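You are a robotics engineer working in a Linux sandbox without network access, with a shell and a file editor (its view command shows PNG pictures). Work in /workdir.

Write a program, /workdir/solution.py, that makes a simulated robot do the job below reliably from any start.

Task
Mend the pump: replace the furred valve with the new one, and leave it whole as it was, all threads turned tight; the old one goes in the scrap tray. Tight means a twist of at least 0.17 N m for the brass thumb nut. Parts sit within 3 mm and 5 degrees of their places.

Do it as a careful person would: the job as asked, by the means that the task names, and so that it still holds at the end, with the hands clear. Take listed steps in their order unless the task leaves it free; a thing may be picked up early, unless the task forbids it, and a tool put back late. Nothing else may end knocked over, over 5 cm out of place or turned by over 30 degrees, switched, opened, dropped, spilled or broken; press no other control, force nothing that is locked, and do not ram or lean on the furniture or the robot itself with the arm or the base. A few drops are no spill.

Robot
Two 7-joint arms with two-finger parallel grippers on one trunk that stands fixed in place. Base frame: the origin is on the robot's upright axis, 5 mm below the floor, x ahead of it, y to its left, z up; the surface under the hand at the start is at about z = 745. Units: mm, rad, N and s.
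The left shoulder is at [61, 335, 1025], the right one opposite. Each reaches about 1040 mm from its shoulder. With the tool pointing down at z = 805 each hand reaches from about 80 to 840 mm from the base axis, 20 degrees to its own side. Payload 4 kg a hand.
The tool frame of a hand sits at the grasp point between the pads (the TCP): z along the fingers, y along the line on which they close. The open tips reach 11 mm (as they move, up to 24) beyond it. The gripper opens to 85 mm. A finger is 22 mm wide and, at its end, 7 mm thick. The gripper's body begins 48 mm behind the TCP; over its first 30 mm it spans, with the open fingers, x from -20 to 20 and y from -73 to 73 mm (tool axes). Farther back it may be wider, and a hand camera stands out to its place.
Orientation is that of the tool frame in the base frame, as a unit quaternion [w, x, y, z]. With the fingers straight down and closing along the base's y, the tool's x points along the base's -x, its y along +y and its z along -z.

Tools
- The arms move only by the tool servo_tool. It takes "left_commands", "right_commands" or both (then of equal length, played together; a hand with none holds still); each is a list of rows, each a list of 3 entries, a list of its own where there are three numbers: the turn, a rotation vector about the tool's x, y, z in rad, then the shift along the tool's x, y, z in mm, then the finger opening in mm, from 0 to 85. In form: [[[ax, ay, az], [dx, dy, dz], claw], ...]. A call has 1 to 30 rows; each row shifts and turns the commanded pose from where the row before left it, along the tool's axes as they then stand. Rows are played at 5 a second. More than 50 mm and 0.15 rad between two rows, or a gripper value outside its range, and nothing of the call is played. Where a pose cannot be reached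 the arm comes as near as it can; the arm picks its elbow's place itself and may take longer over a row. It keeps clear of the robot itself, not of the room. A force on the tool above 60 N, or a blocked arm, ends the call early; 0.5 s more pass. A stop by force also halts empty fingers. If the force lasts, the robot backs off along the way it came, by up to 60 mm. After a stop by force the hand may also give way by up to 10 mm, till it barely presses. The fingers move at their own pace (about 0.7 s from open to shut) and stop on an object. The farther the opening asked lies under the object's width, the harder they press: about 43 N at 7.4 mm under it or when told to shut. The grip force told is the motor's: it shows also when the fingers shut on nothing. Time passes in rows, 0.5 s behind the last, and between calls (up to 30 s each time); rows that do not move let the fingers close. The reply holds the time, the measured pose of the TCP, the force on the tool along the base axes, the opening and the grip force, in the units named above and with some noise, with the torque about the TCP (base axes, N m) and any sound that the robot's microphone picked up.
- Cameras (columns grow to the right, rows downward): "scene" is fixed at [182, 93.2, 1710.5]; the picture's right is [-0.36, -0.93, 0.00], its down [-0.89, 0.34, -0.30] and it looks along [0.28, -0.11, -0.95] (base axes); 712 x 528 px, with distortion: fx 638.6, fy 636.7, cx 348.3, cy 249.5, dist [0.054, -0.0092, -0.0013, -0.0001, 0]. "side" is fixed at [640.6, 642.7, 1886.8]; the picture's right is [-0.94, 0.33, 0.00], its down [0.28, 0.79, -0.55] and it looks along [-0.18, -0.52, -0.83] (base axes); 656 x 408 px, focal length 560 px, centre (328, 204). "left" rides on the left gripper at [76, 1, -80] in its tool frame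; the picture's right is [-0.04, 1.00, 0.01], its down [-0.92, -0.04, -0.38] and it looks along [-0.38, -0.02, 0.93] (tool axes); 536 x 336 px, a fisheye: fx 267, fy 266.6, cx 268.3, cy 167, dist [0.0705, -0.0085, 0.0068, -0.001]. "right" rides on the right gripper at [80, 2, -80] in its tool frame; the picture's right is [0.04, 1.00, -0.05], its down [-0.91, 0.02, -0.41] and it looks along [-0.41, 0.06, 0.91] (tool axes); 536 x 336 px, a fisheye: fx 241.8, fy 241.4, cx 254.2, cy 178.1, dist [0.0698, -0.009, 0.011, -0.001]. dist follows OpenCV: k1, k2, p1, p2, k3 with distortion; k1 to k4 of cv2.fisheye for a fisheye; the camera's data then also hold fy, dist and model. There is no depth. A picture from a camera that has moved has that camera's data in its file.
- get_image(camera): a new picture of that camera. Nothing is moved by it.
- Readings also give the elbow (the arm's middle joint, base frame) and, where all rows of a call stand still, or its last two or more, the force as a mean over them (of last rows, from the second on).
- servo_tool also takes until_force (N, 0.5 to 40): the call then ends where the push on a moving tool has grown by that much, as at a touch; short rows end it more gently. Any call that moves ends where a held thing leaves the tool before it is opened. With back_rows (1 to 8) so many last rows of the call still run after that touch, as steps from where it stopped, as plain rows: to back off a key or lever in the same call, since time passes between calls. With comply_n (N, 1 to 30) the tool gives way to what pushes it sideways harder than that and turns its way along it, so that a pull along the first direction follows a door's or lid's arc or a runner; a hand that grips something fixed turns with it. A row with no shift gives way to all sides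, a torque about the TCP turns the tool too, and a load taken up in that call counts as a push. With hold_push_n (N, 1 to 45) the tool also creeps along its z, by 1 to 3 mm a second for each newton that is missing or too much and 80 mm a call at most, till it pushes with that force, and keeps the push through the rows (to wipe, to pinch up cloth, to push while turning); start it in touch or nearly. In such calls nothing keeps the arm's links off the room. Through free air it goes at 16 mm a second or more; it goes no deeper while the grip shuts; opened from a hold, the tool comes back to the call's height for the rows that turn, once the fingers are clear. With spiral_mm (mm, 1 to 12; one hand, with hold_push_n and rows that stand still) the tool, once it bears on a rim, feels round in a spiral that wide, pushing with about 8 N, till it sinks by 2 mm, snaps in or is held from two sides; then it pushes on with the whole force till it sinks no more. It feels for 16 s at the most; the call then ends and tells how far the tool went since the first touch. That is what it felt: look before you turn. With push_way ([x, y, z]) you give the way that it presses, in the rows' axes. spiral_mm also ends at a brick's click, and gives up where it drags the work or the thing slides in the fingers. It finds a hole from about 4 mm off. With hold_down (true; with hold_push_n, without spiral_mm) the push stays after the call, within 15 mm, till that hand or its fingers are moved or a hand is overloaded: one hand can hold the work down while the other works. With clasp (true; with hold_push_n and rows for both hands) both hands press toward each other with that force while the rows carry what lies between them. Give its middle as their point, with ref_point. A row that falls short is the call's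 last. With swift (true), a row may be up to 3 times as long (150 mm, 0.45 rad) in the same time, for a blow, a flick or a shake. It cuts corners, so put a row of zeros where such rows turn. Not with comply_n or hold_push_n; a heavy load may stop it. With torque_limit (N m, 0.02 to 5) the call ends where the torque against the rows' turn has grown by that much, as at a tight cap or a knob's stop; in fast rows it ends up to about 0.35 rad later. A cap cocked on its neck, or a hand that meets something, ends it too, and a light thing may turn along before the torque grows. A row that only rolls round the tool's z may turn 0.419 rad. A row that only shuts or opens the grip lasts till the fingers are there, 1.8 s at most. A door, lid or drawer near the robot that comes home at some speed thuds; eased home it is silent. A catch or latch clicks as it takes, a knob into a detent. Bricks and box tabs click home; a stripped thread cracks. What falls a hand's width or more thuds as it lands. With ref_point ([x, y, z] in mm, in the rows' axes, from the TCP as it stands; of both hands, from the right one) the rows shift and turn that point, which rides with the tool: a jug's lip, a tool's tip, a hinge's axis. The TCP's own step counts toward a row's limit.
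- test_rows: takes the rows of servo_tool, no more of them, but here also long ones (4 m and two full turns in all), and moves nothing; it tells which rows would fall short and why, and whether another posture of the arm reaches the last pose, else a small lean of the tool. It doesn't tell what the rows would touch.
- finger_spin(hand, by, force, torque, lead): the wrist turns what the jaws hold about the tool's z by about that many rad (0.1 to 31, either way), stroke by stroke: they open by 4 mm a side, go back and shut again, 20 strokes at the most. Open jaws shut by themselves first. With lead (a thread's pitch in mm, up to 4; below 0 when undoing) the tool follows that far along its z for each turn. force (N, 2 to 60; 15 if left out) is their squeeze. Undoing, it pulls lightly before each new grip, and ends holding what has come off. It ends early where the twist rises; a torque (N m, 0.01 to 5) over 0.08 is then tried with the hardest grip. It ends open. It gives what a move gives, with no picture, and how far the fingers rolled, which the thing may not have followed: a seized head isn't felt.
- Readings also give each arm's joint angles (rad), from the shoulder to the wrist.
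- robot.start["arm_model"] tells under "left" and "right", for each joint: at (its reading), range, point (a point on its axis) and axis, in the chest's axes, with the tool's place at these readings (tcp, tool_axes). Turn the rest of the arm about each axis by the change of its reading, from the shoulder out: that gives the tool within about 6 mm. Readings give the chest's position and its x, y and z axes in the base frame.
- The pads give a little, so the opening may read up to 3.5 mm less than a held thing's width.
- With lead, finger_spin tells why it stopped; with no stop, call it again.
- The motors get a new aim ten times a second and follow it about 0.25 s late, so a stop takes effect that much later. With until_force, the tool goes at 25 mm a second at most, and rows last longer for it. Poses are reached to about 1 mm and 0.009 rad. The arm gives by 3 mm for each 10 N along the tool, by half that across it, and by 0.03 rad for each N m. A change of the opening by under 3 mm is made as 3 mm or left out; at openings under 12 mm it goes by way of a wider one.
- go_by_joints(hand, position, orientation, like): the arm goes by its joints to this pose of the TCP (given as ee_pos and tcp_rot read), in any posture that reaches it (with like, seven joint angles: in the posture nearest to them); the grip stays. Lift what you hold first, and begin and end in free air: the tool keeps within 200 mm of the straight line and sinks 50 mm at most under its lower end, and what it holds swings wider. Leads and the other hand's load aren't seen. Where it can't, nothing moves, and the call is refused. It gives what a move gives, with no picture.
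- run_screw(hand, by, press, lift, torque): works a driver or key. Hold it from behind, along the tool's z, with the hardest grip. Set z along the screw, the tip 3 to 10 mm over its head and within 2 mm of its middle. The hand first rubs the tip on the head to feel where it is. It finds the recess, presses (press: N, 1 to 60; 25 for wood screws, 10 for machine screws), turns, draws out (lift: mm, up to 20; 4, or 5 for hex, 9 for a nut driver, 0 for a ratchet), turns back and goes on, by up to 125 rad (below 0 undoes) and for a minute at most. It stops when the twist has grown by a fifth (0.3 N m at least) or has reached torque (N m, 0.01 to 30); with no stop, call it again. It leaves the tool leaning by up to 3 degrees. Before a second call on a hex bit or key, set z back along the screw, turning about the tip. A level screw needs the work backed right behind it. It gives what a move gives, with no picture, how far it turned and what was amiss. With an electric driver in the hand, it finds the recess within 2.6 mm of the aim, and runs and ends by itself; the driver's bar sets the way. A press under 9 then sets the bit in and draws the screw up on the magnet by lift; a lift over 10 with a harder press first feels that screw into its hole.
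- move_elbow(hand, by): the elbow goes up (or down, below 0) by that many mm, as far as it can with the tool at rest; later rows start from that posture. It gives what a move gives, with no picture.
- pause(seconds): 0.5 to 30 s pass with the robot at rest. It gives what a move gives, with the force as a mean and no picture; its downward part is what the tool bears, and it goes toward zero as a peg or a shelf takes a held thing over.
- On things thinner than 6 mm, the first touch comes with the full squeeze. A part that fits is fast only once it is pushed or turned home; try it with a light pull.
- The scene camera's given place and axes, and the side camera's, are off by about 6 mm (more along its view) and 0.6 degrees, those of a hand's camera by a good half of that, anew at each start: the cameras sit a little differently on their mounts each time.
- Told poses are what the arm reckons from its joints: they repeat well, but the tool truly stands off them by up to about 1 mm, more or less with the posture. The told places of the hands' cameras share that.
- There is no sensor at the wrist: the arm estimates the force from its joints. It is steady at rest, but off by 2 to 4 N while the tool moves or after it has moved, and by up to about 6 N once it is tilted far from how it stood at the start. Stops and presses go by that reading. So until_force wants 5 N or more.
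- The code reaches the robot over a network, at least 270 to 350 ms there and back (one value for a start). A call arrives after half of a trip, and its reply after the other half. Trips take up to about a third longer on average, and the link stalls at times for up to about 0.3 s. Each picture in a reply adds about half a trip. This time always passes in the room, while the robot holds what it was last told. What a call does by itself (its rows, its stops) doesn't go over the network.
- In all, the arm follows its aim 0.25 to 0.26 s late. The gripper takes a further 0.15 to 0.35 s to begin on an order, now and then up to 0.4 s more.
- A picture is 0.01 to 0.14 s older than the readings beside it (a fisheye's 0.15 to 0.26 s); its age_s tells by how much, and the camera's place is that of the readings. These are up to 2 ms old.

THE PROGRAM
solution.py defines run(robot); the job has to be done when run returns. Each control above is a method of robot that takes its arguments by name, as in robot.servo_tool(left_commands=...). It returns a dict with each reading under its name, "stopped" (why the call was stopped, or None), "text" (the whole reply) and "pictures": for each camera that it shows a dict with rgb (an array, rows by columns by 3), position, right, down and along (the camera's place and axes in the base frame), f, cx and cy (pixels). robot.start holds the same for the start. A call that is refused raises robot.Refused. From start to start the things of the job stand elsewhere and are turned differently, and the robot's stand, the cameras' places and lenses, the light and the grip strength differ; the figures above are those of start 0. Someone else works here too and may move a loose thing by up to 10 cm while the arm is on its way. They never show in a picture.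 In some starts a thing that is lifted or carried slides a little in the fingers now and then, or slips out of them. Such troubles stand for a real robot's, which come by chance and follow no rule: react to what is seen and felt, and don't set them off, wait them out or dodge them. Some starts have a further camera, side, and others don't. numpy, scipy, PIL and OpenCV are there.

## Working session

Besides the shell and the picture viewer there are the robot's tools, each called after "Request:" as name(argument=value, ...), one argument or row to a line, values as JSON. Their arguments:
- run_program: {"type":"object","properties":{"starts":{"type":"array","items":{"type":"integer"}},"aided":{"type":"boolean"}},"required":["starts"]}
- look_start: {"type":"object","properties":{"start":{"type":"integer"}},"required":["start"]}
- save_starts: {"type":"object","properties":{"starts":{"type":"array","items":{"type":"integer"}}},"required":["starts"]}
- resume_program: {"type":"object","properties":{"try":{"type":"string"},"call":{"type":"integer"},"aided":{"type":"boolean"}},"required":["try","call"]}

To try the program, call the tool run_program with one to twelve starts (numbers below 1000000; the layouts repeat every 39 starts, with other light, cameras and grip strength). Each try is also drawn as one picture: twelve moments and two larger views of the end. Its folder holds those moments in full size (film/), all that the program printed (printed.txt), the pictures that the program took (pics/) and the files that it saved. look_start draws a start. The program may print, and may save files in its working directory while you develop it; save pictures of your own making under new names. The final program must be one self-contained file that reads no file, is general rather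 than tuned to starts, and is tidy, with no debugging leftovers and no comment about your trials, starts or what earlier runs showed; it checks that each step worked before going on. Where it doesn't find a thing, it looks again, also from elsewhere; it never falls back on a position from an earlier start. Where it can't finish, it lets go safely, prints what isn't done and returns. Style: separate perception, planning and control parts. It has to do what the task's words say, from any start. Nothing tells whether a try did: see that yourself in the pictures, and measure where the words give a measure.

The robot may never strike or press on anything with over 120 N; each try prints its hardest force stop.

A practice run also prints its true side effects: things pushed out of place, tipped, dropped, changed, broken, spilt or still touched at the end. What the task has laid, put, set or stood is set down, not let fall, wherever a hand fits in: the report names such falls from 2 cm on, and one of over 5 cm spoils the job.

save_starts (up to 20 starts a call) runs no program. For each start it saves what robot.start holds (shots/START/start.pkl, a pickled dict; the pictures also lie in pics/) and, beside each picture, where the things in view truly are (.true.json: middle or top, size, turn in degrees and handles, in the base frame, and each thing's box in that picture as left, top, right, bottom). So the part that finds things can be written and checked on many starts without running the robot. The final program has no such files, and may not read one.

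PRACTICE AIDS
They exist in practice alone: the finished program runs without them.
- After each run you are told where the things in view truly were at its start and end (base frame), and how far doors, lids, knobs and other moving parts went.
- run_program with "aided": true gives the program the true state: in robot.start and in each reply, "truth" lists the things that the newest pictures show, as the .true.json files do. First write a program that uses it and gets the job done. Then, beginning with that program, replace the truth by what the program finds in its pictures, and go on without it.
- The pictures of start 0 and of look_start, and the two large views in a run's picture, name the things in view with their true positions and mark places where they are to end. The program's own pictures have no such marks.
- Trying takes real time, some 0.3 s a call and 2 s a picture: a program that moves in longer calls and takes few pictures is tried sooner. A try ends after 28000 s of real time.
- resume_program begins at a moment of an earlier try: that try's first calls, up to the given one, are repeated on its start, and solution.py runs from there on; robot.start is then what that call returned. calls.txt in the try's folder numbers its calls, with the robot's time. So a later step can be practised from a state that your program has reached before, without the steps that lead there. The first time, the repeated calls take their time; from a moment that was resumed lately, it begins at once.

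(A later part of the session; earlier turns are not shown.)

```bash
cd /workdir && sed -n '421,$p' src/d_control.py; cat dev/drop.py dev/x4.py dev/shim.py dev/build.sh
```

```text
def search(work, place):
    """Views of the bench: from over the place, then round it, then round the pump."""
    work.hand.hover(place)
    yield work.hand.look()
    outline = work.bench.outline()
    ring = work.pump.foot + 220 * heading(around(6))
    for station in (place, *sorted(ring, key=lambda point: apart(point, place))):
        if not work.hand.hold:
            work.use(work.hand_for(station))
        hand = work.hand
        if work.bench.value(outline, station)[0] and hand.reach.shortfall(station) < 40:
            middle = hand.reach.middle_yaw(station)
            for twist in math.copysign(1, hand.goal_yaw - middle) * np.linspace(2.35, -2.35, 4):
                hand.hover(station, middle + twist, higher=60)
                yield hand.look()


def locate_tray(work):
    for view in search(work, work.tray.foot):
        for pose in find_tray(view, at_height(work.tray.foot, work.pump.foot[2]), 200):
            work.tray = pose
            return
    raise Trouble('the scrap tray is not to be seen')


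def candidates(work, part, view):
    """Sightings that may be this part, the likeliest first."""
    pump, outline = work.pump, work.bench.outline()
    poses = find_parts(view, part.shape, at_height(view.position, pump.foot[2]), 260)
    poses = [pose for pose in poses if work.bench.value(outline, pose.foot)[0]]
    if part.fallen:
        poses += [pose for pose in find_parts(view, part.shape, pump.on_axis(PLATE_HEIGHT), 60)
                  if apart(pose.foot, pump.foot) < 60]
    for other in work.others(part):
        top = other.pose.foot + other.shape.face * UP
        if other in work.nuts or not other.fitted:
            poses = [pose for pose in poses if 0.8 * other.shape.radius
                     < apart(view.slide(pose.foot + part.shape.face * UP, top[2]), top)]
    return sorted(poses, key=lambda pose: apart(pose.foot, part.pose.foot) - 200 * pose.score)


def locate(work, part):
    """Find a loose part, wherever it has got to, and measure its pose."""
    refuted = []
    for view in search(work, part.pose.foot):
        guesses = [pose for pose in candidates(work, part, view)
                   if sum(apart(pose.foot, place) < 12 for place in refuted) < 2]
        for guess in guesses[:3]:
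            pose = measure(work, part.shape, guess)
            if pose and pose.foot[2] > work.pump.foot[2] - 5:
                if len(part.shape.marks) == 1:
                    pose.yaw = part.pose.yaw
                if pose.foot[2] < work.pump.foot[2] + 2.5:
                    pose.foot[2] = work.pump.foot[2]
                part.pose = pose
                return
            refuted.append(guess.foot)
    raise Trouble(f'the {part.shape.name} is not to be seen')


def measure(work, shape, guess, yaw=None):
    """The pose of a part near the guess, from two views, or None if they disagree."""
    hand, rays = work.hand, []
    yaw = work.facing_pump(guess.foot) if yaw is None else yaw
    for aside in (45, -45):
        hand.hover(guess.foot + aside * heading(yaw + math.pi / 2), yaw)
        view = hand.look()
        sightings = find_parts(view, shape, guess.foot, 12)
        if not sightings:
            return None
        foot = sightings[0].foot
        turn = guess.yaw + wrap(sightings[0].yaw - guess.yaw, shape.symmetry)
        rays += (measure_marks(view, shape, foot, turn, 3)
                 or [Ray(view, *mark) for mark in enumerate(shape.marks_at(foot, turn))])
    pose, miss = fit_pose(rays, shape, guess, (20, 20))
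    return pose if miss < 1.5 and abs(pose.foot[2] - guess.foot[2]) < 22 else None


# ---------------------------------------------------------------------------
# Control: handling loose parts
# ---------------------------------------------------------------------------

def choose_spot(work, part, next_hand=None):
    """Pick the place on the bench where a part is to wait, and see that it is bare."""
    looked_at = []
    while True:
        part.spot = work.parking_spot(part, next_hand or work.hand)
        if any(apart(part.spot, place) < 30 for place in looked_at):
            return
        work.hand.hover(part.spot, work.facing_pump(part.spot))
        work.bench.add(work.hand.look())
        looked_at.append(part.spot)


def pick_up(work, part, yaw, tilt):
    """Take a part that has just been located, with a last look from close by."""
    hand, shape, pose = work.hand, part.shape, part.pose
    back = -hand.reach.axes(pose.foot, yaw, tilt)[:, 2]
    entry = grip_point(shape, pose.foot, tilt) + 55 * back
    hand.travel(entry, yaw, tilt, shape.grip_width + GRIP_PLAY + 4)
    view = hand.look()
    if not any(apart(seen.foot, pose.foot) < 5 for seen in find_parts(view, shape, pose.foot, 5)):
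        raise Trouble(f'the {shape.name} is no longer where it was')
    rays = measure_marks(view, shape, pose.foot, pose.yaw, 4)
    if rays:
        part.pose = pose = fit_pose(rays, shape, pose, (3, 0.3))[0]
    tip = grip_point(shape, pose.foot, tilt)
    hand.move(Leg(to=tip + (shape.height - shape.grip_height + 8) * back, pace=15))
    if hand.approach(tip):
        hand.move(Leg(rise=2))
    gripped = hand.tip[2] < tip[2] + 5 and hand.grip(part)
    hand.move(Leg(rise=5, pace=5), Leg(to=entry if tilt else None, pace=20))
    if not gripped:
        raise Trouble(f'the fingers missed the {shape.name}')


def set_down(work, foot):
    """Put the held part down there and let go, unless it meets something higher."""
    hand, hold = work.hand, work.hand.hold
    part, tip = hold.part, foot + hold.height * UP
    yaw = work.surroundings(part).yaw_to_set_down(
        hand.reach, part.shape, foot, hand.goal_tilt, hand.goal_yaw)
    hand.travel(tip + (TRAY_HEIGHT + 12) * UP, yaw, hand.goal_tilt)
    if hand.approach(tip + 11 * UP) or hand.feel(tip[2], 5) > 10:
        return False
    part.pose, part.fallen = Pose(at_height(hand.tip, foot[2]), hand.yaw + hold.turn), False
    hand.release()
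    return True


def park(work):
    """Set the held part down at its place on the bench, or at the next free one."""
    part = work.hand.hold.part
    while True:
        if part.spot is None:
            part.spot = work.parking_spot(part, work.hand)
        if set_down(work, part.spot):
            return
        work.blocked.append((*part.spot[:2], 30, part.spot[2], work.hand.tip[2]))
        part.spot = None


def put_aside(work, part, next_hand):
    """Move a part that lies awkwardly to open bench, within reach of the given hand."""
    if work.hand_for(part.pose.foot) is not work.hand:
        work.use(work.other_hand)
    choose_spot(work, part, next_hand)
    locate(work, part)
    stance = work.surroundings(part).stance_to_grip(work.hand.reach, part, lambda yaw: 0)
    pick_up(work, part, *stance)
    park(work)


def fetch(work, part, destination, yaw_there=None):
    """Get a loose part squarely into a hand that reaches its destination.

    `yaw_there` is the yaw that the part is to have there, if that matters.
    """
    def dislike(yaw):
        reach = work.hand.reach
        middle = reach.middle_yaw(destination)
        if yaw_there is None:
            return 3 * abs(middle + YAW_RANGE - yaw)
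        turn = yaw_there - part.pose.yaw
        end = reach.least_turn(destination, yaw + turn, part.shape.symmetry, yaw)
        return 5 * abs(end - yaw) + 1000 * max(0, abs(end - middle) - YAW_RANGE)

    for _ in range(4):
        work.use(work.hand_for(grip_point(part.shape, part.pose.foot, 0), destination))
        locate(work, part)
        tip = grip_point(part.shape, part.pose.foot, 0)
        fitter = work.hand_for(destination, tip)
        yaw, tilt = work.surroundings(part).stance_to_grip(work.hand.reach, part, dislike)
        if tilt or fitter.reach.shortfall(tip) > 5 or work.is_perched(part):
            put_aside(work, part, fitter)
        elif fitter is work.hand:
            part.spot = at_height(part.pose.foot, work.pump.foot[2])
            return pick_up(work, part, yaw, tilt)
    raise Trouble(f'the {part.shape.name} cannot be gripped squarely')


def check_hold(hand):
    """See how the held part sits in the fingers now, and allow for a small slide or turn."""
    hold, shape = hand.hold, hand.hold.part.shape
    guess = Pose(hand.tip - hold.height * UP, hand.yaw + hold.turn)
    rays = measure_marks(hand.look(), shape, guess.foot, guess.yaw, 5 + 0.1 * shape.radius)
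    pose = fit_pose(rays, shape, guess, (0.5, 4))[0] if rays else None
    if not pose or apart(pose.foot, guess.foot) > 2 or pose.tilt > math.radians(6):
        raise Trouble(f'the {shape.name} has shifted in the fingers')
    sunk = guess.foot[2] - pose.foot[2]
    if not -3.5 < sunk < 6:
        raise Trouble(f'the {shape.name} has slid in the fingers')
    if sunk > 1.5:
        hold.height += sunk
    if abs(pose.yaw - guess.yaw) > math.radians(3):
        hold.turn = pose.yaw - hand.yaw


def take_hold(work, part, yaw):
    """Grip a part that sits in the pump."""
    hand, shape, foot = work.hand, part.shape, part.pose.foot
    hand.travel(foot + (shape.height + 6) * UP, yaw, opening=shape.grip_width + GRIP_PLAY)
    if hand.approach(foot + shape.grip_height * UP):
        hand.move(Leg(rise=1.5))
    if not hand.grip(part):
        part.fitted, part.fallen = False, True
        raise Trouble(f'the {shape.name} is not in its place')


def extract(work, part, height):
    """Lift the head or a valve out of the pump."""
    hand, pump = work.hand, work.pump
    part.pose = Pose(pump.on_axis(height), part.pose.yaw)
    middle = hand.reach.middle_yaw(pump.foot)
    take_hold(work, part, min(
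        middle + wrap(part.pose.yaw + around(12) - middle),
        key=lambda yaw: 10 * marks_hidden(part.shape, part.pose.yaw - yaw) + (yaw - middle) ** 2))
    if hand.approach(hand.goal + 26 * UP, force=20):
        raise Trouble(f'the {part.shape.name} does not come out')
    part.fitted = False


def insert(work, height, drop, force):
    """Lower the held valve or head into the pump, in line with it, and press it home."""
    hand, pump, hold = work.hand, work.pump, work.hand.hold
    part, symmetry, foot = hold.part, hold.part.shape.symmetry, pump.on_axis(height)
    turn = hold.turn
    hand.travel(foot + (hold.height + drop + 9) * UP,
                hand.reach.least_turn(foot, pump.yaw - turn, symmetry, hand.goal_yaw))
    check_hold(hand)
    if hold.turn != turn:
        hand.move(Leg(yaw=hand.goal_yaw + turn - hold.turn))
    if hand.feel(foot[2] + hold.height, 3, force) > 2.5:
        raise Trouble(f'the {part.shape.name} did not go home')
    part.pose, part.fitted, part.fallen, part.spot = Pose(foot, pump.yaw), True, False, None
    hand.release()


# ---------------------------------------------------------------------------
# Control: threads
# ---------------------------------------------------------------------------

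STROKE = math.radians(300)      # a whole number of the nut's flats
LEAD = THREAD_PITCH * STROKE / TAU
MOST_STROKES = math.ceil(2.2 * (THREAD_START - PLATE_HEIGHT) / LEAD)
TIGHT_TORQUE = 0.22             # N m; leaves a margin over the 0.17 asked for
STOP_TORQUE = 0.3


def thread_holds(hand):
    """Pull lightly at the gripped nut; tell whether its thread holds it back."""
    before = hand.tip[2]
    hand.move(Leg(to=at_height(hand.goal, before + 5)), Leg(), bound=True)
    return hand.tip[2] < before + 2.5


def grip_anew(work, index, twist):
    """Let go of the nut on its thread, and take it again with the wrist turned back."""
    hand, hold = work.hand, work.hand.hold
    shape, foot = hold.part.shape, hold.part.pose.foot
    tip = at_height(work.pump.studs[index], foot[2] + shape.grip_height)
    relaxed = at_height(hand.goal, foot[2] + hold.height)
    hold.height = shape.grip_height
    hand.move(Leg(to=relaxed), Leg(opening=shape.grip_width + GRIP_PLAY), Leg(to=tip, tilt=0.0),
              Leg(yaw=hand.reach.middle_yaw(tip) + twist, roll=0.4), Leg(opening=SHUT), bound=True)


def unscrew(work, index):
    """Undo the gripped nut stroke by stroke, till it comes off its stud."""
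    hand, nut = work.hand, work.nuts[index]
    for _ in range(MOST_STROKES):
        hand.move(Leg(rise=LEAD, yaw=hand.goal_yaw + STROKE, roll=0.4), bound=True)
        if not thread_holds(hand) and not hand.approach(hand.goal + 12 * UP, force=10):
            nut.fitted, hand.hold.turn = False, 0.0
            return
        nut.pose.foot[2] = min(nut.pose.foot[2] + LEAD, work.pump.level(THREAD_START))
        grip_anew(work, index, -STROKE / 2)
    raise Trouble('a thumb nut does not come off')


def take_hold_of_nut(work, index, twist):
    nut = work.nuts[index]
    nut.pose.foot = at_height(work.pump.studs[index], nut.pose.foot[2])
    take_hold(work, nut, work.hand.reach.middle_yaw(nut.pose.foot) + twist)


def start_thread(work, index):
    """Set the held nut on its stud and turn it till the thread has it."""
    hand, hold, nut = work.hand, work.hand.hold, work.nuts[index]
    foot = work.pump.on_stud(index, THREAD_START)
    hand.travel(foot + (hold.height + 10) * UP, hand.reach.middle_yaw(foot) + STROKE / 2)
    check_hold(hand)
    too_high = hand.feel(foot[2] + hold.height, 3)
    if not -3.5 < too_high < 4.5:
        raise Trouble('the thumb nut does not sit on its stud')
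    hand.move(Leg(rise=-1), Leg(rise=-THREAD_PITCH, yaw=hand.goal_yaw - STROKE, roll=0.3),
              bound=True)
    if not thread_holds(hand):
        raise Trouble('the thumb nut has not caught its thread')
    nut.pose, nut.fitted, nut.fallen, nut.spot = Pose(foot - LEAD * UP, 0.0), True, False, None


def firm_twist(work, index):
    """Turn the nut on slowly till it stops the hand; tell the twist that it then bears."""
    hand = work.hand
    grip_anew(work, index, STROKE / 6)
    if not hand.move(Leg(yaw=hand.goal_yaw - 1.0, roll=0.04), bound=True, torque_limit=STOP_TORQUE):
        return 0.0
    hand.move(Leg(yaw=hand.goal_yaw - 0.08, roll=0.04), bound=True)
    loaded = hand.reading('torque')[2]
    hand.move(Leg(opening=hand.width + GRIP_PLAY), bound=True)
    return loaded - hand.reading('torque')[2]


def comes_tight(work, index):
    """The torque reading wanders, so the nut has to bear the twist in two of three goes."""
    twists = [firm_twist(work, index)]
    while twists[-1] and len(twists) < 3:
        twists.append(firm_twist(work, index))
    return sum(twist >= TIGHT_TORQUE for twist in twists) >= 2


def tighten(work, index):
    """Run the gripped nut down till it bears, then turn it tight slowly."""
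    hand, foot = work.hand, work.nuts[index].pose.foot
    for _ in range(MOST_STROKES):
        grip_anew(work, index, STROKE / 2)
        sink = np.clip(foot[2] - work.pump.level(PLATE_HEIGHT), 0, LEAD)
        foot[2] -= sink
        if hand.move(Leg(rise=-sink, yaw=hand.goal_yaw - STROKE, roll=0.3), bound=True,
                     torque_limit=0.85 * STOP_TORQUE) and comes_tight(work, index):
            return
    raise Trouble('a thumb nut does not come tight')


# ---------------------------------------------------------------------------
# The job. Each step can be begun again after a mishap.
# ---------------------------------------------------------------------------

ATTEMPTS = 6


def find_supplies(work):
    """Make sure of valve, tray and room for the head before anything is taken apart."""
    if not work.new_valve.pose.score:
        locate(work, work.new_valve)
    if not work.tray.score:
        locate_tray(work)
    work.head.spot = work.parking_spot(work.head, work.hand)


def retrieve(work, part):
    """Find a part that has fallen, and take it off whatever it has landed on."""
    if part.fallen:
        locate(work, part)
        if work.is_perched(part):
            put_aside(work, part, work.hand)


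def remove_nut(work, index):
    nut = work.nuts[index]
    if nut.fitted:
        work.use(work.hand_for(work.pump.studs[index]))
        choose_spot(work, nut)
        take_hold_of_nut(work, index, -STROKE / 2)
        unscrew(work, index)
        park(work)
    retrieve(work, nut)


def remove_head(work):
    if work.head.fitted:
        work.use(work.hand_for(work.pump.on_axis(KNOB_HEIGHT)))
        choose_spot(work, work.head)
        extract(work, work.head, BODY_HEIGHT)
        park(work)
    retrieve(work, work.head)


def lies_in_tray(work, part):
    work.use(work.hand_for(work.tray.foot))
    locate(work, part)
    locate_tray(work)
    offset = (part.pose.foot - work.tray.foot) @ rotation(work.tray.yaw * UP)
    return np.all(abs(offset[:2]) < np.flip(TRAY_SIZE) / 2 - 0.7 * part.shape.radius)


def scrap_old_valve(work):
    valve = work.old_valve
    if valve.fitted:
        hand = work.use(work.hand_for(work.pump.on_axis(KNOB_HEIGHT), work.tray.foot))
        if hand.reach.shortfall(work.tray.foot) > 25:
            choose_spot(work, valve, work.hand_for(work.tray.foot))
        extract(work, valve, SEAT_HEIGHT)
        if valve.spot is not None:
            park(work)
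            fetch(work, valve, work.tray.foot)
    elif not valve.fallen and lies_in_tray(work, valve):
        return
    else:
        fetch(work, valve, work.tray.foot)
    locate_tray(work)
    floor = at_height(work.tray.foot, work.pump.foot[2] + TRAY_FLOOR)
    if not set_down(work, floor) or not lies_in_tray(work, valve):
        raise Trouble('the furred valve is not in the tray')


def fit_new_valve(work):
    valve, top = work.new_valve, work.pump.on_axis(KNOB_HEIGHT)
    if valve.fitted:
        extract(work, valve, SEAT_HEIGHT)
    else:
        fetch(work, valve, top, work.pump.yaw)
    insert(work, SEAT_HEIGHT, BODY_HEIGHT - SEAT_HEIGHT, 12)
    seat = valve.pose
    pose = measure(work, valve.shape, seat, work.hand.reach.nearest_yaw(top, work.hand.goal_yaw))
    valve.pose = pose or seat
    if (not pose or np.linalg.norm(pose.foot - seat.foot) > 2.8 or pose.tilt > math.radians(6)
            or abs(pose.yaw - seat.yaw) > math.radians(3.5)):
        raise Trouble('the new valve does not sit right')


def fit_head(work):
    if work.head.fitted:
        extract(work, work.head, BODY_HEIGHT)
    else:
        fetch(work, work.head, work.pump.on_axis(KNOB_HEIGHT), work.pump.yaw)
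    insert(work, BODY_HEIGHT, STUD_HEIGHT - BODY_HEIGHT, 8)
    knob = work.pump.on_axis(KNOB_HEIGHT)
    if abs(work.hand.touch_top(knob, 3) - knob[2]) > 2:
        raise Trouble('the pump head does not sit right')


def fit_nut(work, index):
    nut = work.nuts[index]
    if nut.fitted:
        take_hold_of_nut(work, index, STROKE / 2)
    else:
        fetch(work, nut, work.pump.studs[index])
        start_thread(work, index)
    tighten(work, index)
    work.hand.release()
    top = work.pump.on_stud(index, PLATE_HEIGHT + NUT.height)
    too_high = work.hand.touch_top(top + 3 * UP, 6) - top[2]
    nut.pose.foot[2] = work.pump.level(PLATE_HEIGHT) + too_high
    if too_high > 1.8:
        take_hold_of_nut(work, index, -STROKE / 2)
        unscrew(work, index)
        raise Trouble('a thumb nut jammed before it was down')


STEPS = (
    ('find and measure the pump', measure_pump),
    ('measure the pump with the other arm', show_other_hand),
    ('find the new valve and the scrap tray', find_supplies),
    *((f'take off thumb nut {i + 1}', partial(remove_nut, index=i)) for i in range(len(LUGS))),
    ('take off the pump head', remove_head),
    ('put the furred valve in the scrap tray', scrap_old_valve),
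    ('fit the new valve', fit_new_valve),
    ('fit the pump head', fit_head),
    *((f'screw on thumb nut {i + 1}', partial(fit_nut, index=i)) for i in range(len(LUGS))),
    ('see that the furred valve is still in the tray', scrap_old_valve),
)


def free_hand(work):
    """Leave what the hand holds where it is safe."""
    hold = work.hand.hold
    if hold and hold.part.fitted:
        work.hand.release()
    elif hold:
        park(work)


def let_go(work):
    """As a last resort, lower the held part onto whatever is under it."""
    work.hand.approach(at_height(work.hand.goal, work.pump.foot[2]))
    work.hand.release()


def withdraw(work):
    work.hand.rest()


def attempt(work, *actions):
    """Do the actions, beginning again after a mishap; tell whether they got done."""
    for _ in range(ATTEMPTS):
        try:
            for action in actions:
                action(work)
            return True
        except Trouble as trouble:
            print(f'Setback: {trouble}.')
        except work.robot.Refused as refusal:
            print(f'Setback: {refusal}.')
            work.hand.adopt_pose()
    return False


def run(robot):
    work = Work(robot)
    steps = list(STEPS)
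    while steps and attempt(work, free_hand, steps[0][1]):
        steps.pop(0)
    if not attempt(work, free_hand):
        attempt(work, let_go)
    if not attempt(work, withdraw):
        steps.append(('take the hands clear', withdraw))
    if steps:
        print('Not done: ' + '; '.join(name for name, _ in steps) + '.')
    else:
        print('The pump is mended.')
_rng=None; _plan={}
_play=Hand.play
def _play2(self,legs,**stop):
    hold=self.hold
    if hold and not stop and not hold.part.fitted and _in.stack()[2].function=='travel' and _in.stack()[3].function in('set_down','insert','start_thread','hover') and _want(hold.part):
        rows=[row for leg in legs for row in self.rows_for(leg)][:30]
        k=int(_rng.integers(1,max(2,len(rows)-4)))
        rows=rows[:k]+[[a,b,self.width+14] for a,b,_ in rows[k:k+2]]+[[[0,0,0],[0,0,0],self.width+14]]
        self.robot.servo_tool(**{self.side+'_commands':rows})
        self.reply=self.robot.servo_tool(**{self.side+'_commands':[[[0,0,0],[0,0,0],0]]})
        nm={'thumb nut':'brass thumb nut','new valve':'valve'}.get(hold.part.shape.name,hold.part.shape.name)
        T={}
        for cam in ['scene',self.side]+['side']*('side' in self.robot.start['pictures']):
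            for t in self.robot.get_image(camera=cam)['truth']:
                if t['name']==nm: T[tuple(t['centre'])]=t
        f=self.pump.foot
        print('DROP',nm,k,len(rows),'r%.0f z%.0f'%(apart(self.tip,f),self.tip[2]-f[2]),['d%.0f r%.0f z%.0f t%d'%(apart(t['centre'],self.tip),apart(t['centre'],f),t['centre'][2]-f[2],t['tilt']) for t in T.values() if nm[0]!='b' or not any(np.linalg.norm(np.array(t['centre'])-c)<4 for c in _known+[s-7*UP for s in self.pump.studs])])
        _known.extend(np.array(c) for c in T)
        _w('DROP',list(T.values()))
        return ''
    return _play(self,legs,**stop)
_known=[]
Hand.play=_play2
def _want(part): return True
def retrieve(w,p): pass
def _run(robot):
    global _rng
    _rng=np.random.default_rng(int(robot.start['left_ee_pos'][0]*100))
    w=Work(robot)
    for name,st in STEPS[:9]:
        try: st(w)
        except Trouble as e:
            if 'slipped' not in str(e): print(name,e); free_hand(w)


# ---- development shim (never in the final file)
import pickle as _pk, time as _t, traceback as _tb
np.set_printoptions(precision=1, suppress=True, linewidth=250)
_log=open('log.txt','w'); _depth=[0]; _n=[0]; _calls=[0]; _clock=[0]
def _w(*a): print('%4d %6.1f'%(_calls[0],_clock[0]),' '*_depth[0],*a,file=_log,flush=True)
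def _f(x):
    if isinstance(x,Part): return x.shape.name
    if isinstance(x,Shape): return x.name
    if isinstance(x,Pose): return 'Pose(%s yaw %.1f tilt %.1f s%.2f)'%(x.foot,np.degrees(x.yaw),np.degrees(x.tilt),x.score)
    if isinstance(x,(float,np.floating)): return '%.2f'%x
    if isinstance(x,(list,tuple)): return '['+' '.join(map(_f,x[:4]))+']'
    if isinstance(x,(View,Ray)): return type(x).__name__
    if isinstance(x,Hand): return x.side
    if isinstance(x,partial): return x.func.__name__+str(x.keywords)
    if callable(x): return x.__name__
    return ' '.join(str(x).split())[:150]
def _traced(f,name):
    def g(self,*a,**k):
        _w('>',name,*map(_f,a),*map(_f,k.values())); _depth[0]+=1
        try: r=f(self,*a,**k)
        except Exception as e: _depth[0]-=1; _w('!',name,repr(e)[:200]); raise
        _depth[0]-=1
        if r is not None: _w('<',name,_f(r))
        return r
    return g
import inspect as _in
for _k,_v in list(globals().items()):
    if _in.isfunction(_v) and not _in.isgeneratorfunction(_v) and list(_in.signature(_v).parameters)[:1] in (['work'],['hand']) and _k not in ('free_hand','grip_anew','turn_and_pull'):
        globals()[_k]=_traced(_v,_k)
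for _k in ('feel','approach'): setattr(Hand,_k,_traced(getattr(Hand,_k),_k))
_fp=fit_pose
def fit_pose(rays,shape,guess,spread):
    r=_fp(rays,shape,guess,spread); _w('  fit',shape.name,len(rays),'rays d',r[0].foot-guess.foot,'dyaw %.1f'%np.degrees(r[0].yaw-guess.yaw),_f(r)); return r
_look=Hand.look
def _look2(self):
    r=self.robot.get_image(camera=self.side); P=r['pictures'][self.side]
    v=View(P,self.mount,(self.tip,self.axes,self.width))
    Q={k:x for k,x in P.items() if k!='rgb'}; Q.update(png=cv2.imencode('.png',P['rgb'])[1],tip=self.tip,R=self.axes,w=self.width,mount=self.mount,truth=r.get('truth'),tag=_in.stack()[1].function,held=self.hold and _f(self.hold.part),pump=self.pump and vars(self.pump))
    with open('views.pkl','ab') as f: _pk.dump(Q,f)
    T=[t for t in r.get('truth') or [] if t['name'] in('brass thumb nut','valve','furred valve','pump head') and apart(t['centre'],self.tip)<(20 if self.hold else 60)]
    _w('  PIC',_n[0],Q['tag'],[(t['name'][:7],t['centre'],t['yaw'],t['tilt']) for t in T] if Q['tag']!='survey' else ''); _n[0]+=1
    return v
Hand.look=_look2
class _Robot:
    def __init__(s,r): s.r=r; s.start=r.start; s.Refused=r.Refused
    def __getattr__(s,name):
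        def g(**k):
            _calls[0]+=1
            try: r=getattr(s.r,name)(**k)
            except Exception as e: _w('REFUSED',name,e,str(k)[:1500]); raise
            if name=='servo_tool':
                d='left' if 'left_commands' in k else 'right'; _clock[0]=r['clock']; q=r[d+'_tcp_rot']
                R=Rotation.from_quat(np.roll(q,-1)).as_matrix(); m=R@POINTING_DOWN
                notes=[l[:110] for l in r['text'].split('\n') if l and not l.startswith(('left_','right_','chest','clock','left joints','right joints'))]
                _w('   .',d[0],len(k[d+'_commands']),np.array(r[d+'_ee_pos'])+24*R[:,2],'y%.0f l%.1f'%(np.degrees(math.atan2(m[1,0]-m[0,1],m[0,0]+m[1,1])),np.degrees(math.acos(min(1,-R[2,2])))),'F',np.array(r[d+'_ft_force']),'T',r[d+'_torque'][2],'w',r[d+'_gripper_width'],'g',r[d+'_grasp_force'],'q',np.array(r[d+'_joint angles']),*notes)
            elif name!='get_image': _w('   CALL',name,r.get('left_joint angles'),r.get('right_joint angles'))
            return r
        return g
_run=run
def run(robot):
    t=_t.time()
    try: _run(_Robot(robot))
    except Exception: print(_tb.format_exc()[-1200:]); _w(_tb.format_exc())
    print('real %.0f s, clock %.0f, calls %d'%(_t.time()-t,_clock[0],_calls[0]))
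cd /workdir; cat src/a_*.py src/b_*.py src/c_*.py src/d_*.py > solution.py
if [ "$1" != final ]; then cat dev/shim.py $@ >> solution.py; fi
python3 -c "import solution"; python3 -m pyflakes solution.py 2>/dev/null; wc -l solution.py
```

```bash
cd /workdir && sh dev/build.sh && cat dev/t22.py | head -40
```

```text
1676 solution.py
import re,glob,sys,numpy as np
for f in sorted(glob.glob(sys.argv[1])):
    L=[]
    for l in open(f):
        m=re.search(r'\. [lr] (\d+) \[.*?\] y(-?\d+) .* T (\S+) w (\S+) g (\S+)(.*)',l)
        if m:
            s=re.search(r'stopped in row (\d+)',m[6]); L.append((int(m[1]),int(m[2]),float(m[3]),float(m[4]),float(m[5]),int(s[1]) if s and 'torque' in m[6] else 0))
        elif '< feel' in l: L.append((0,0,float(l.split()[-1]),0,0,0))
    free=[x[2] for x in L if x[3]>80]
    out=[]
    for i,x in enumerate(L[:-6]):
        if x[0]==25 and x[5]:
            h=[y[2] for y in L[i:i+9] if y[0]==0]
            out.append('r%d %.2f>%.2f h%.1f'%(x[5],x[2]-L[i+2][2],L[i+1][2]-L[i+2][2],h[0]+3))
    print(f.split('/')[1],'sd %.2f'%np.std(free),'fast stops',sum(1 for x in L if x[0]==18 and x[5]),'|',' | '.join(out))
```

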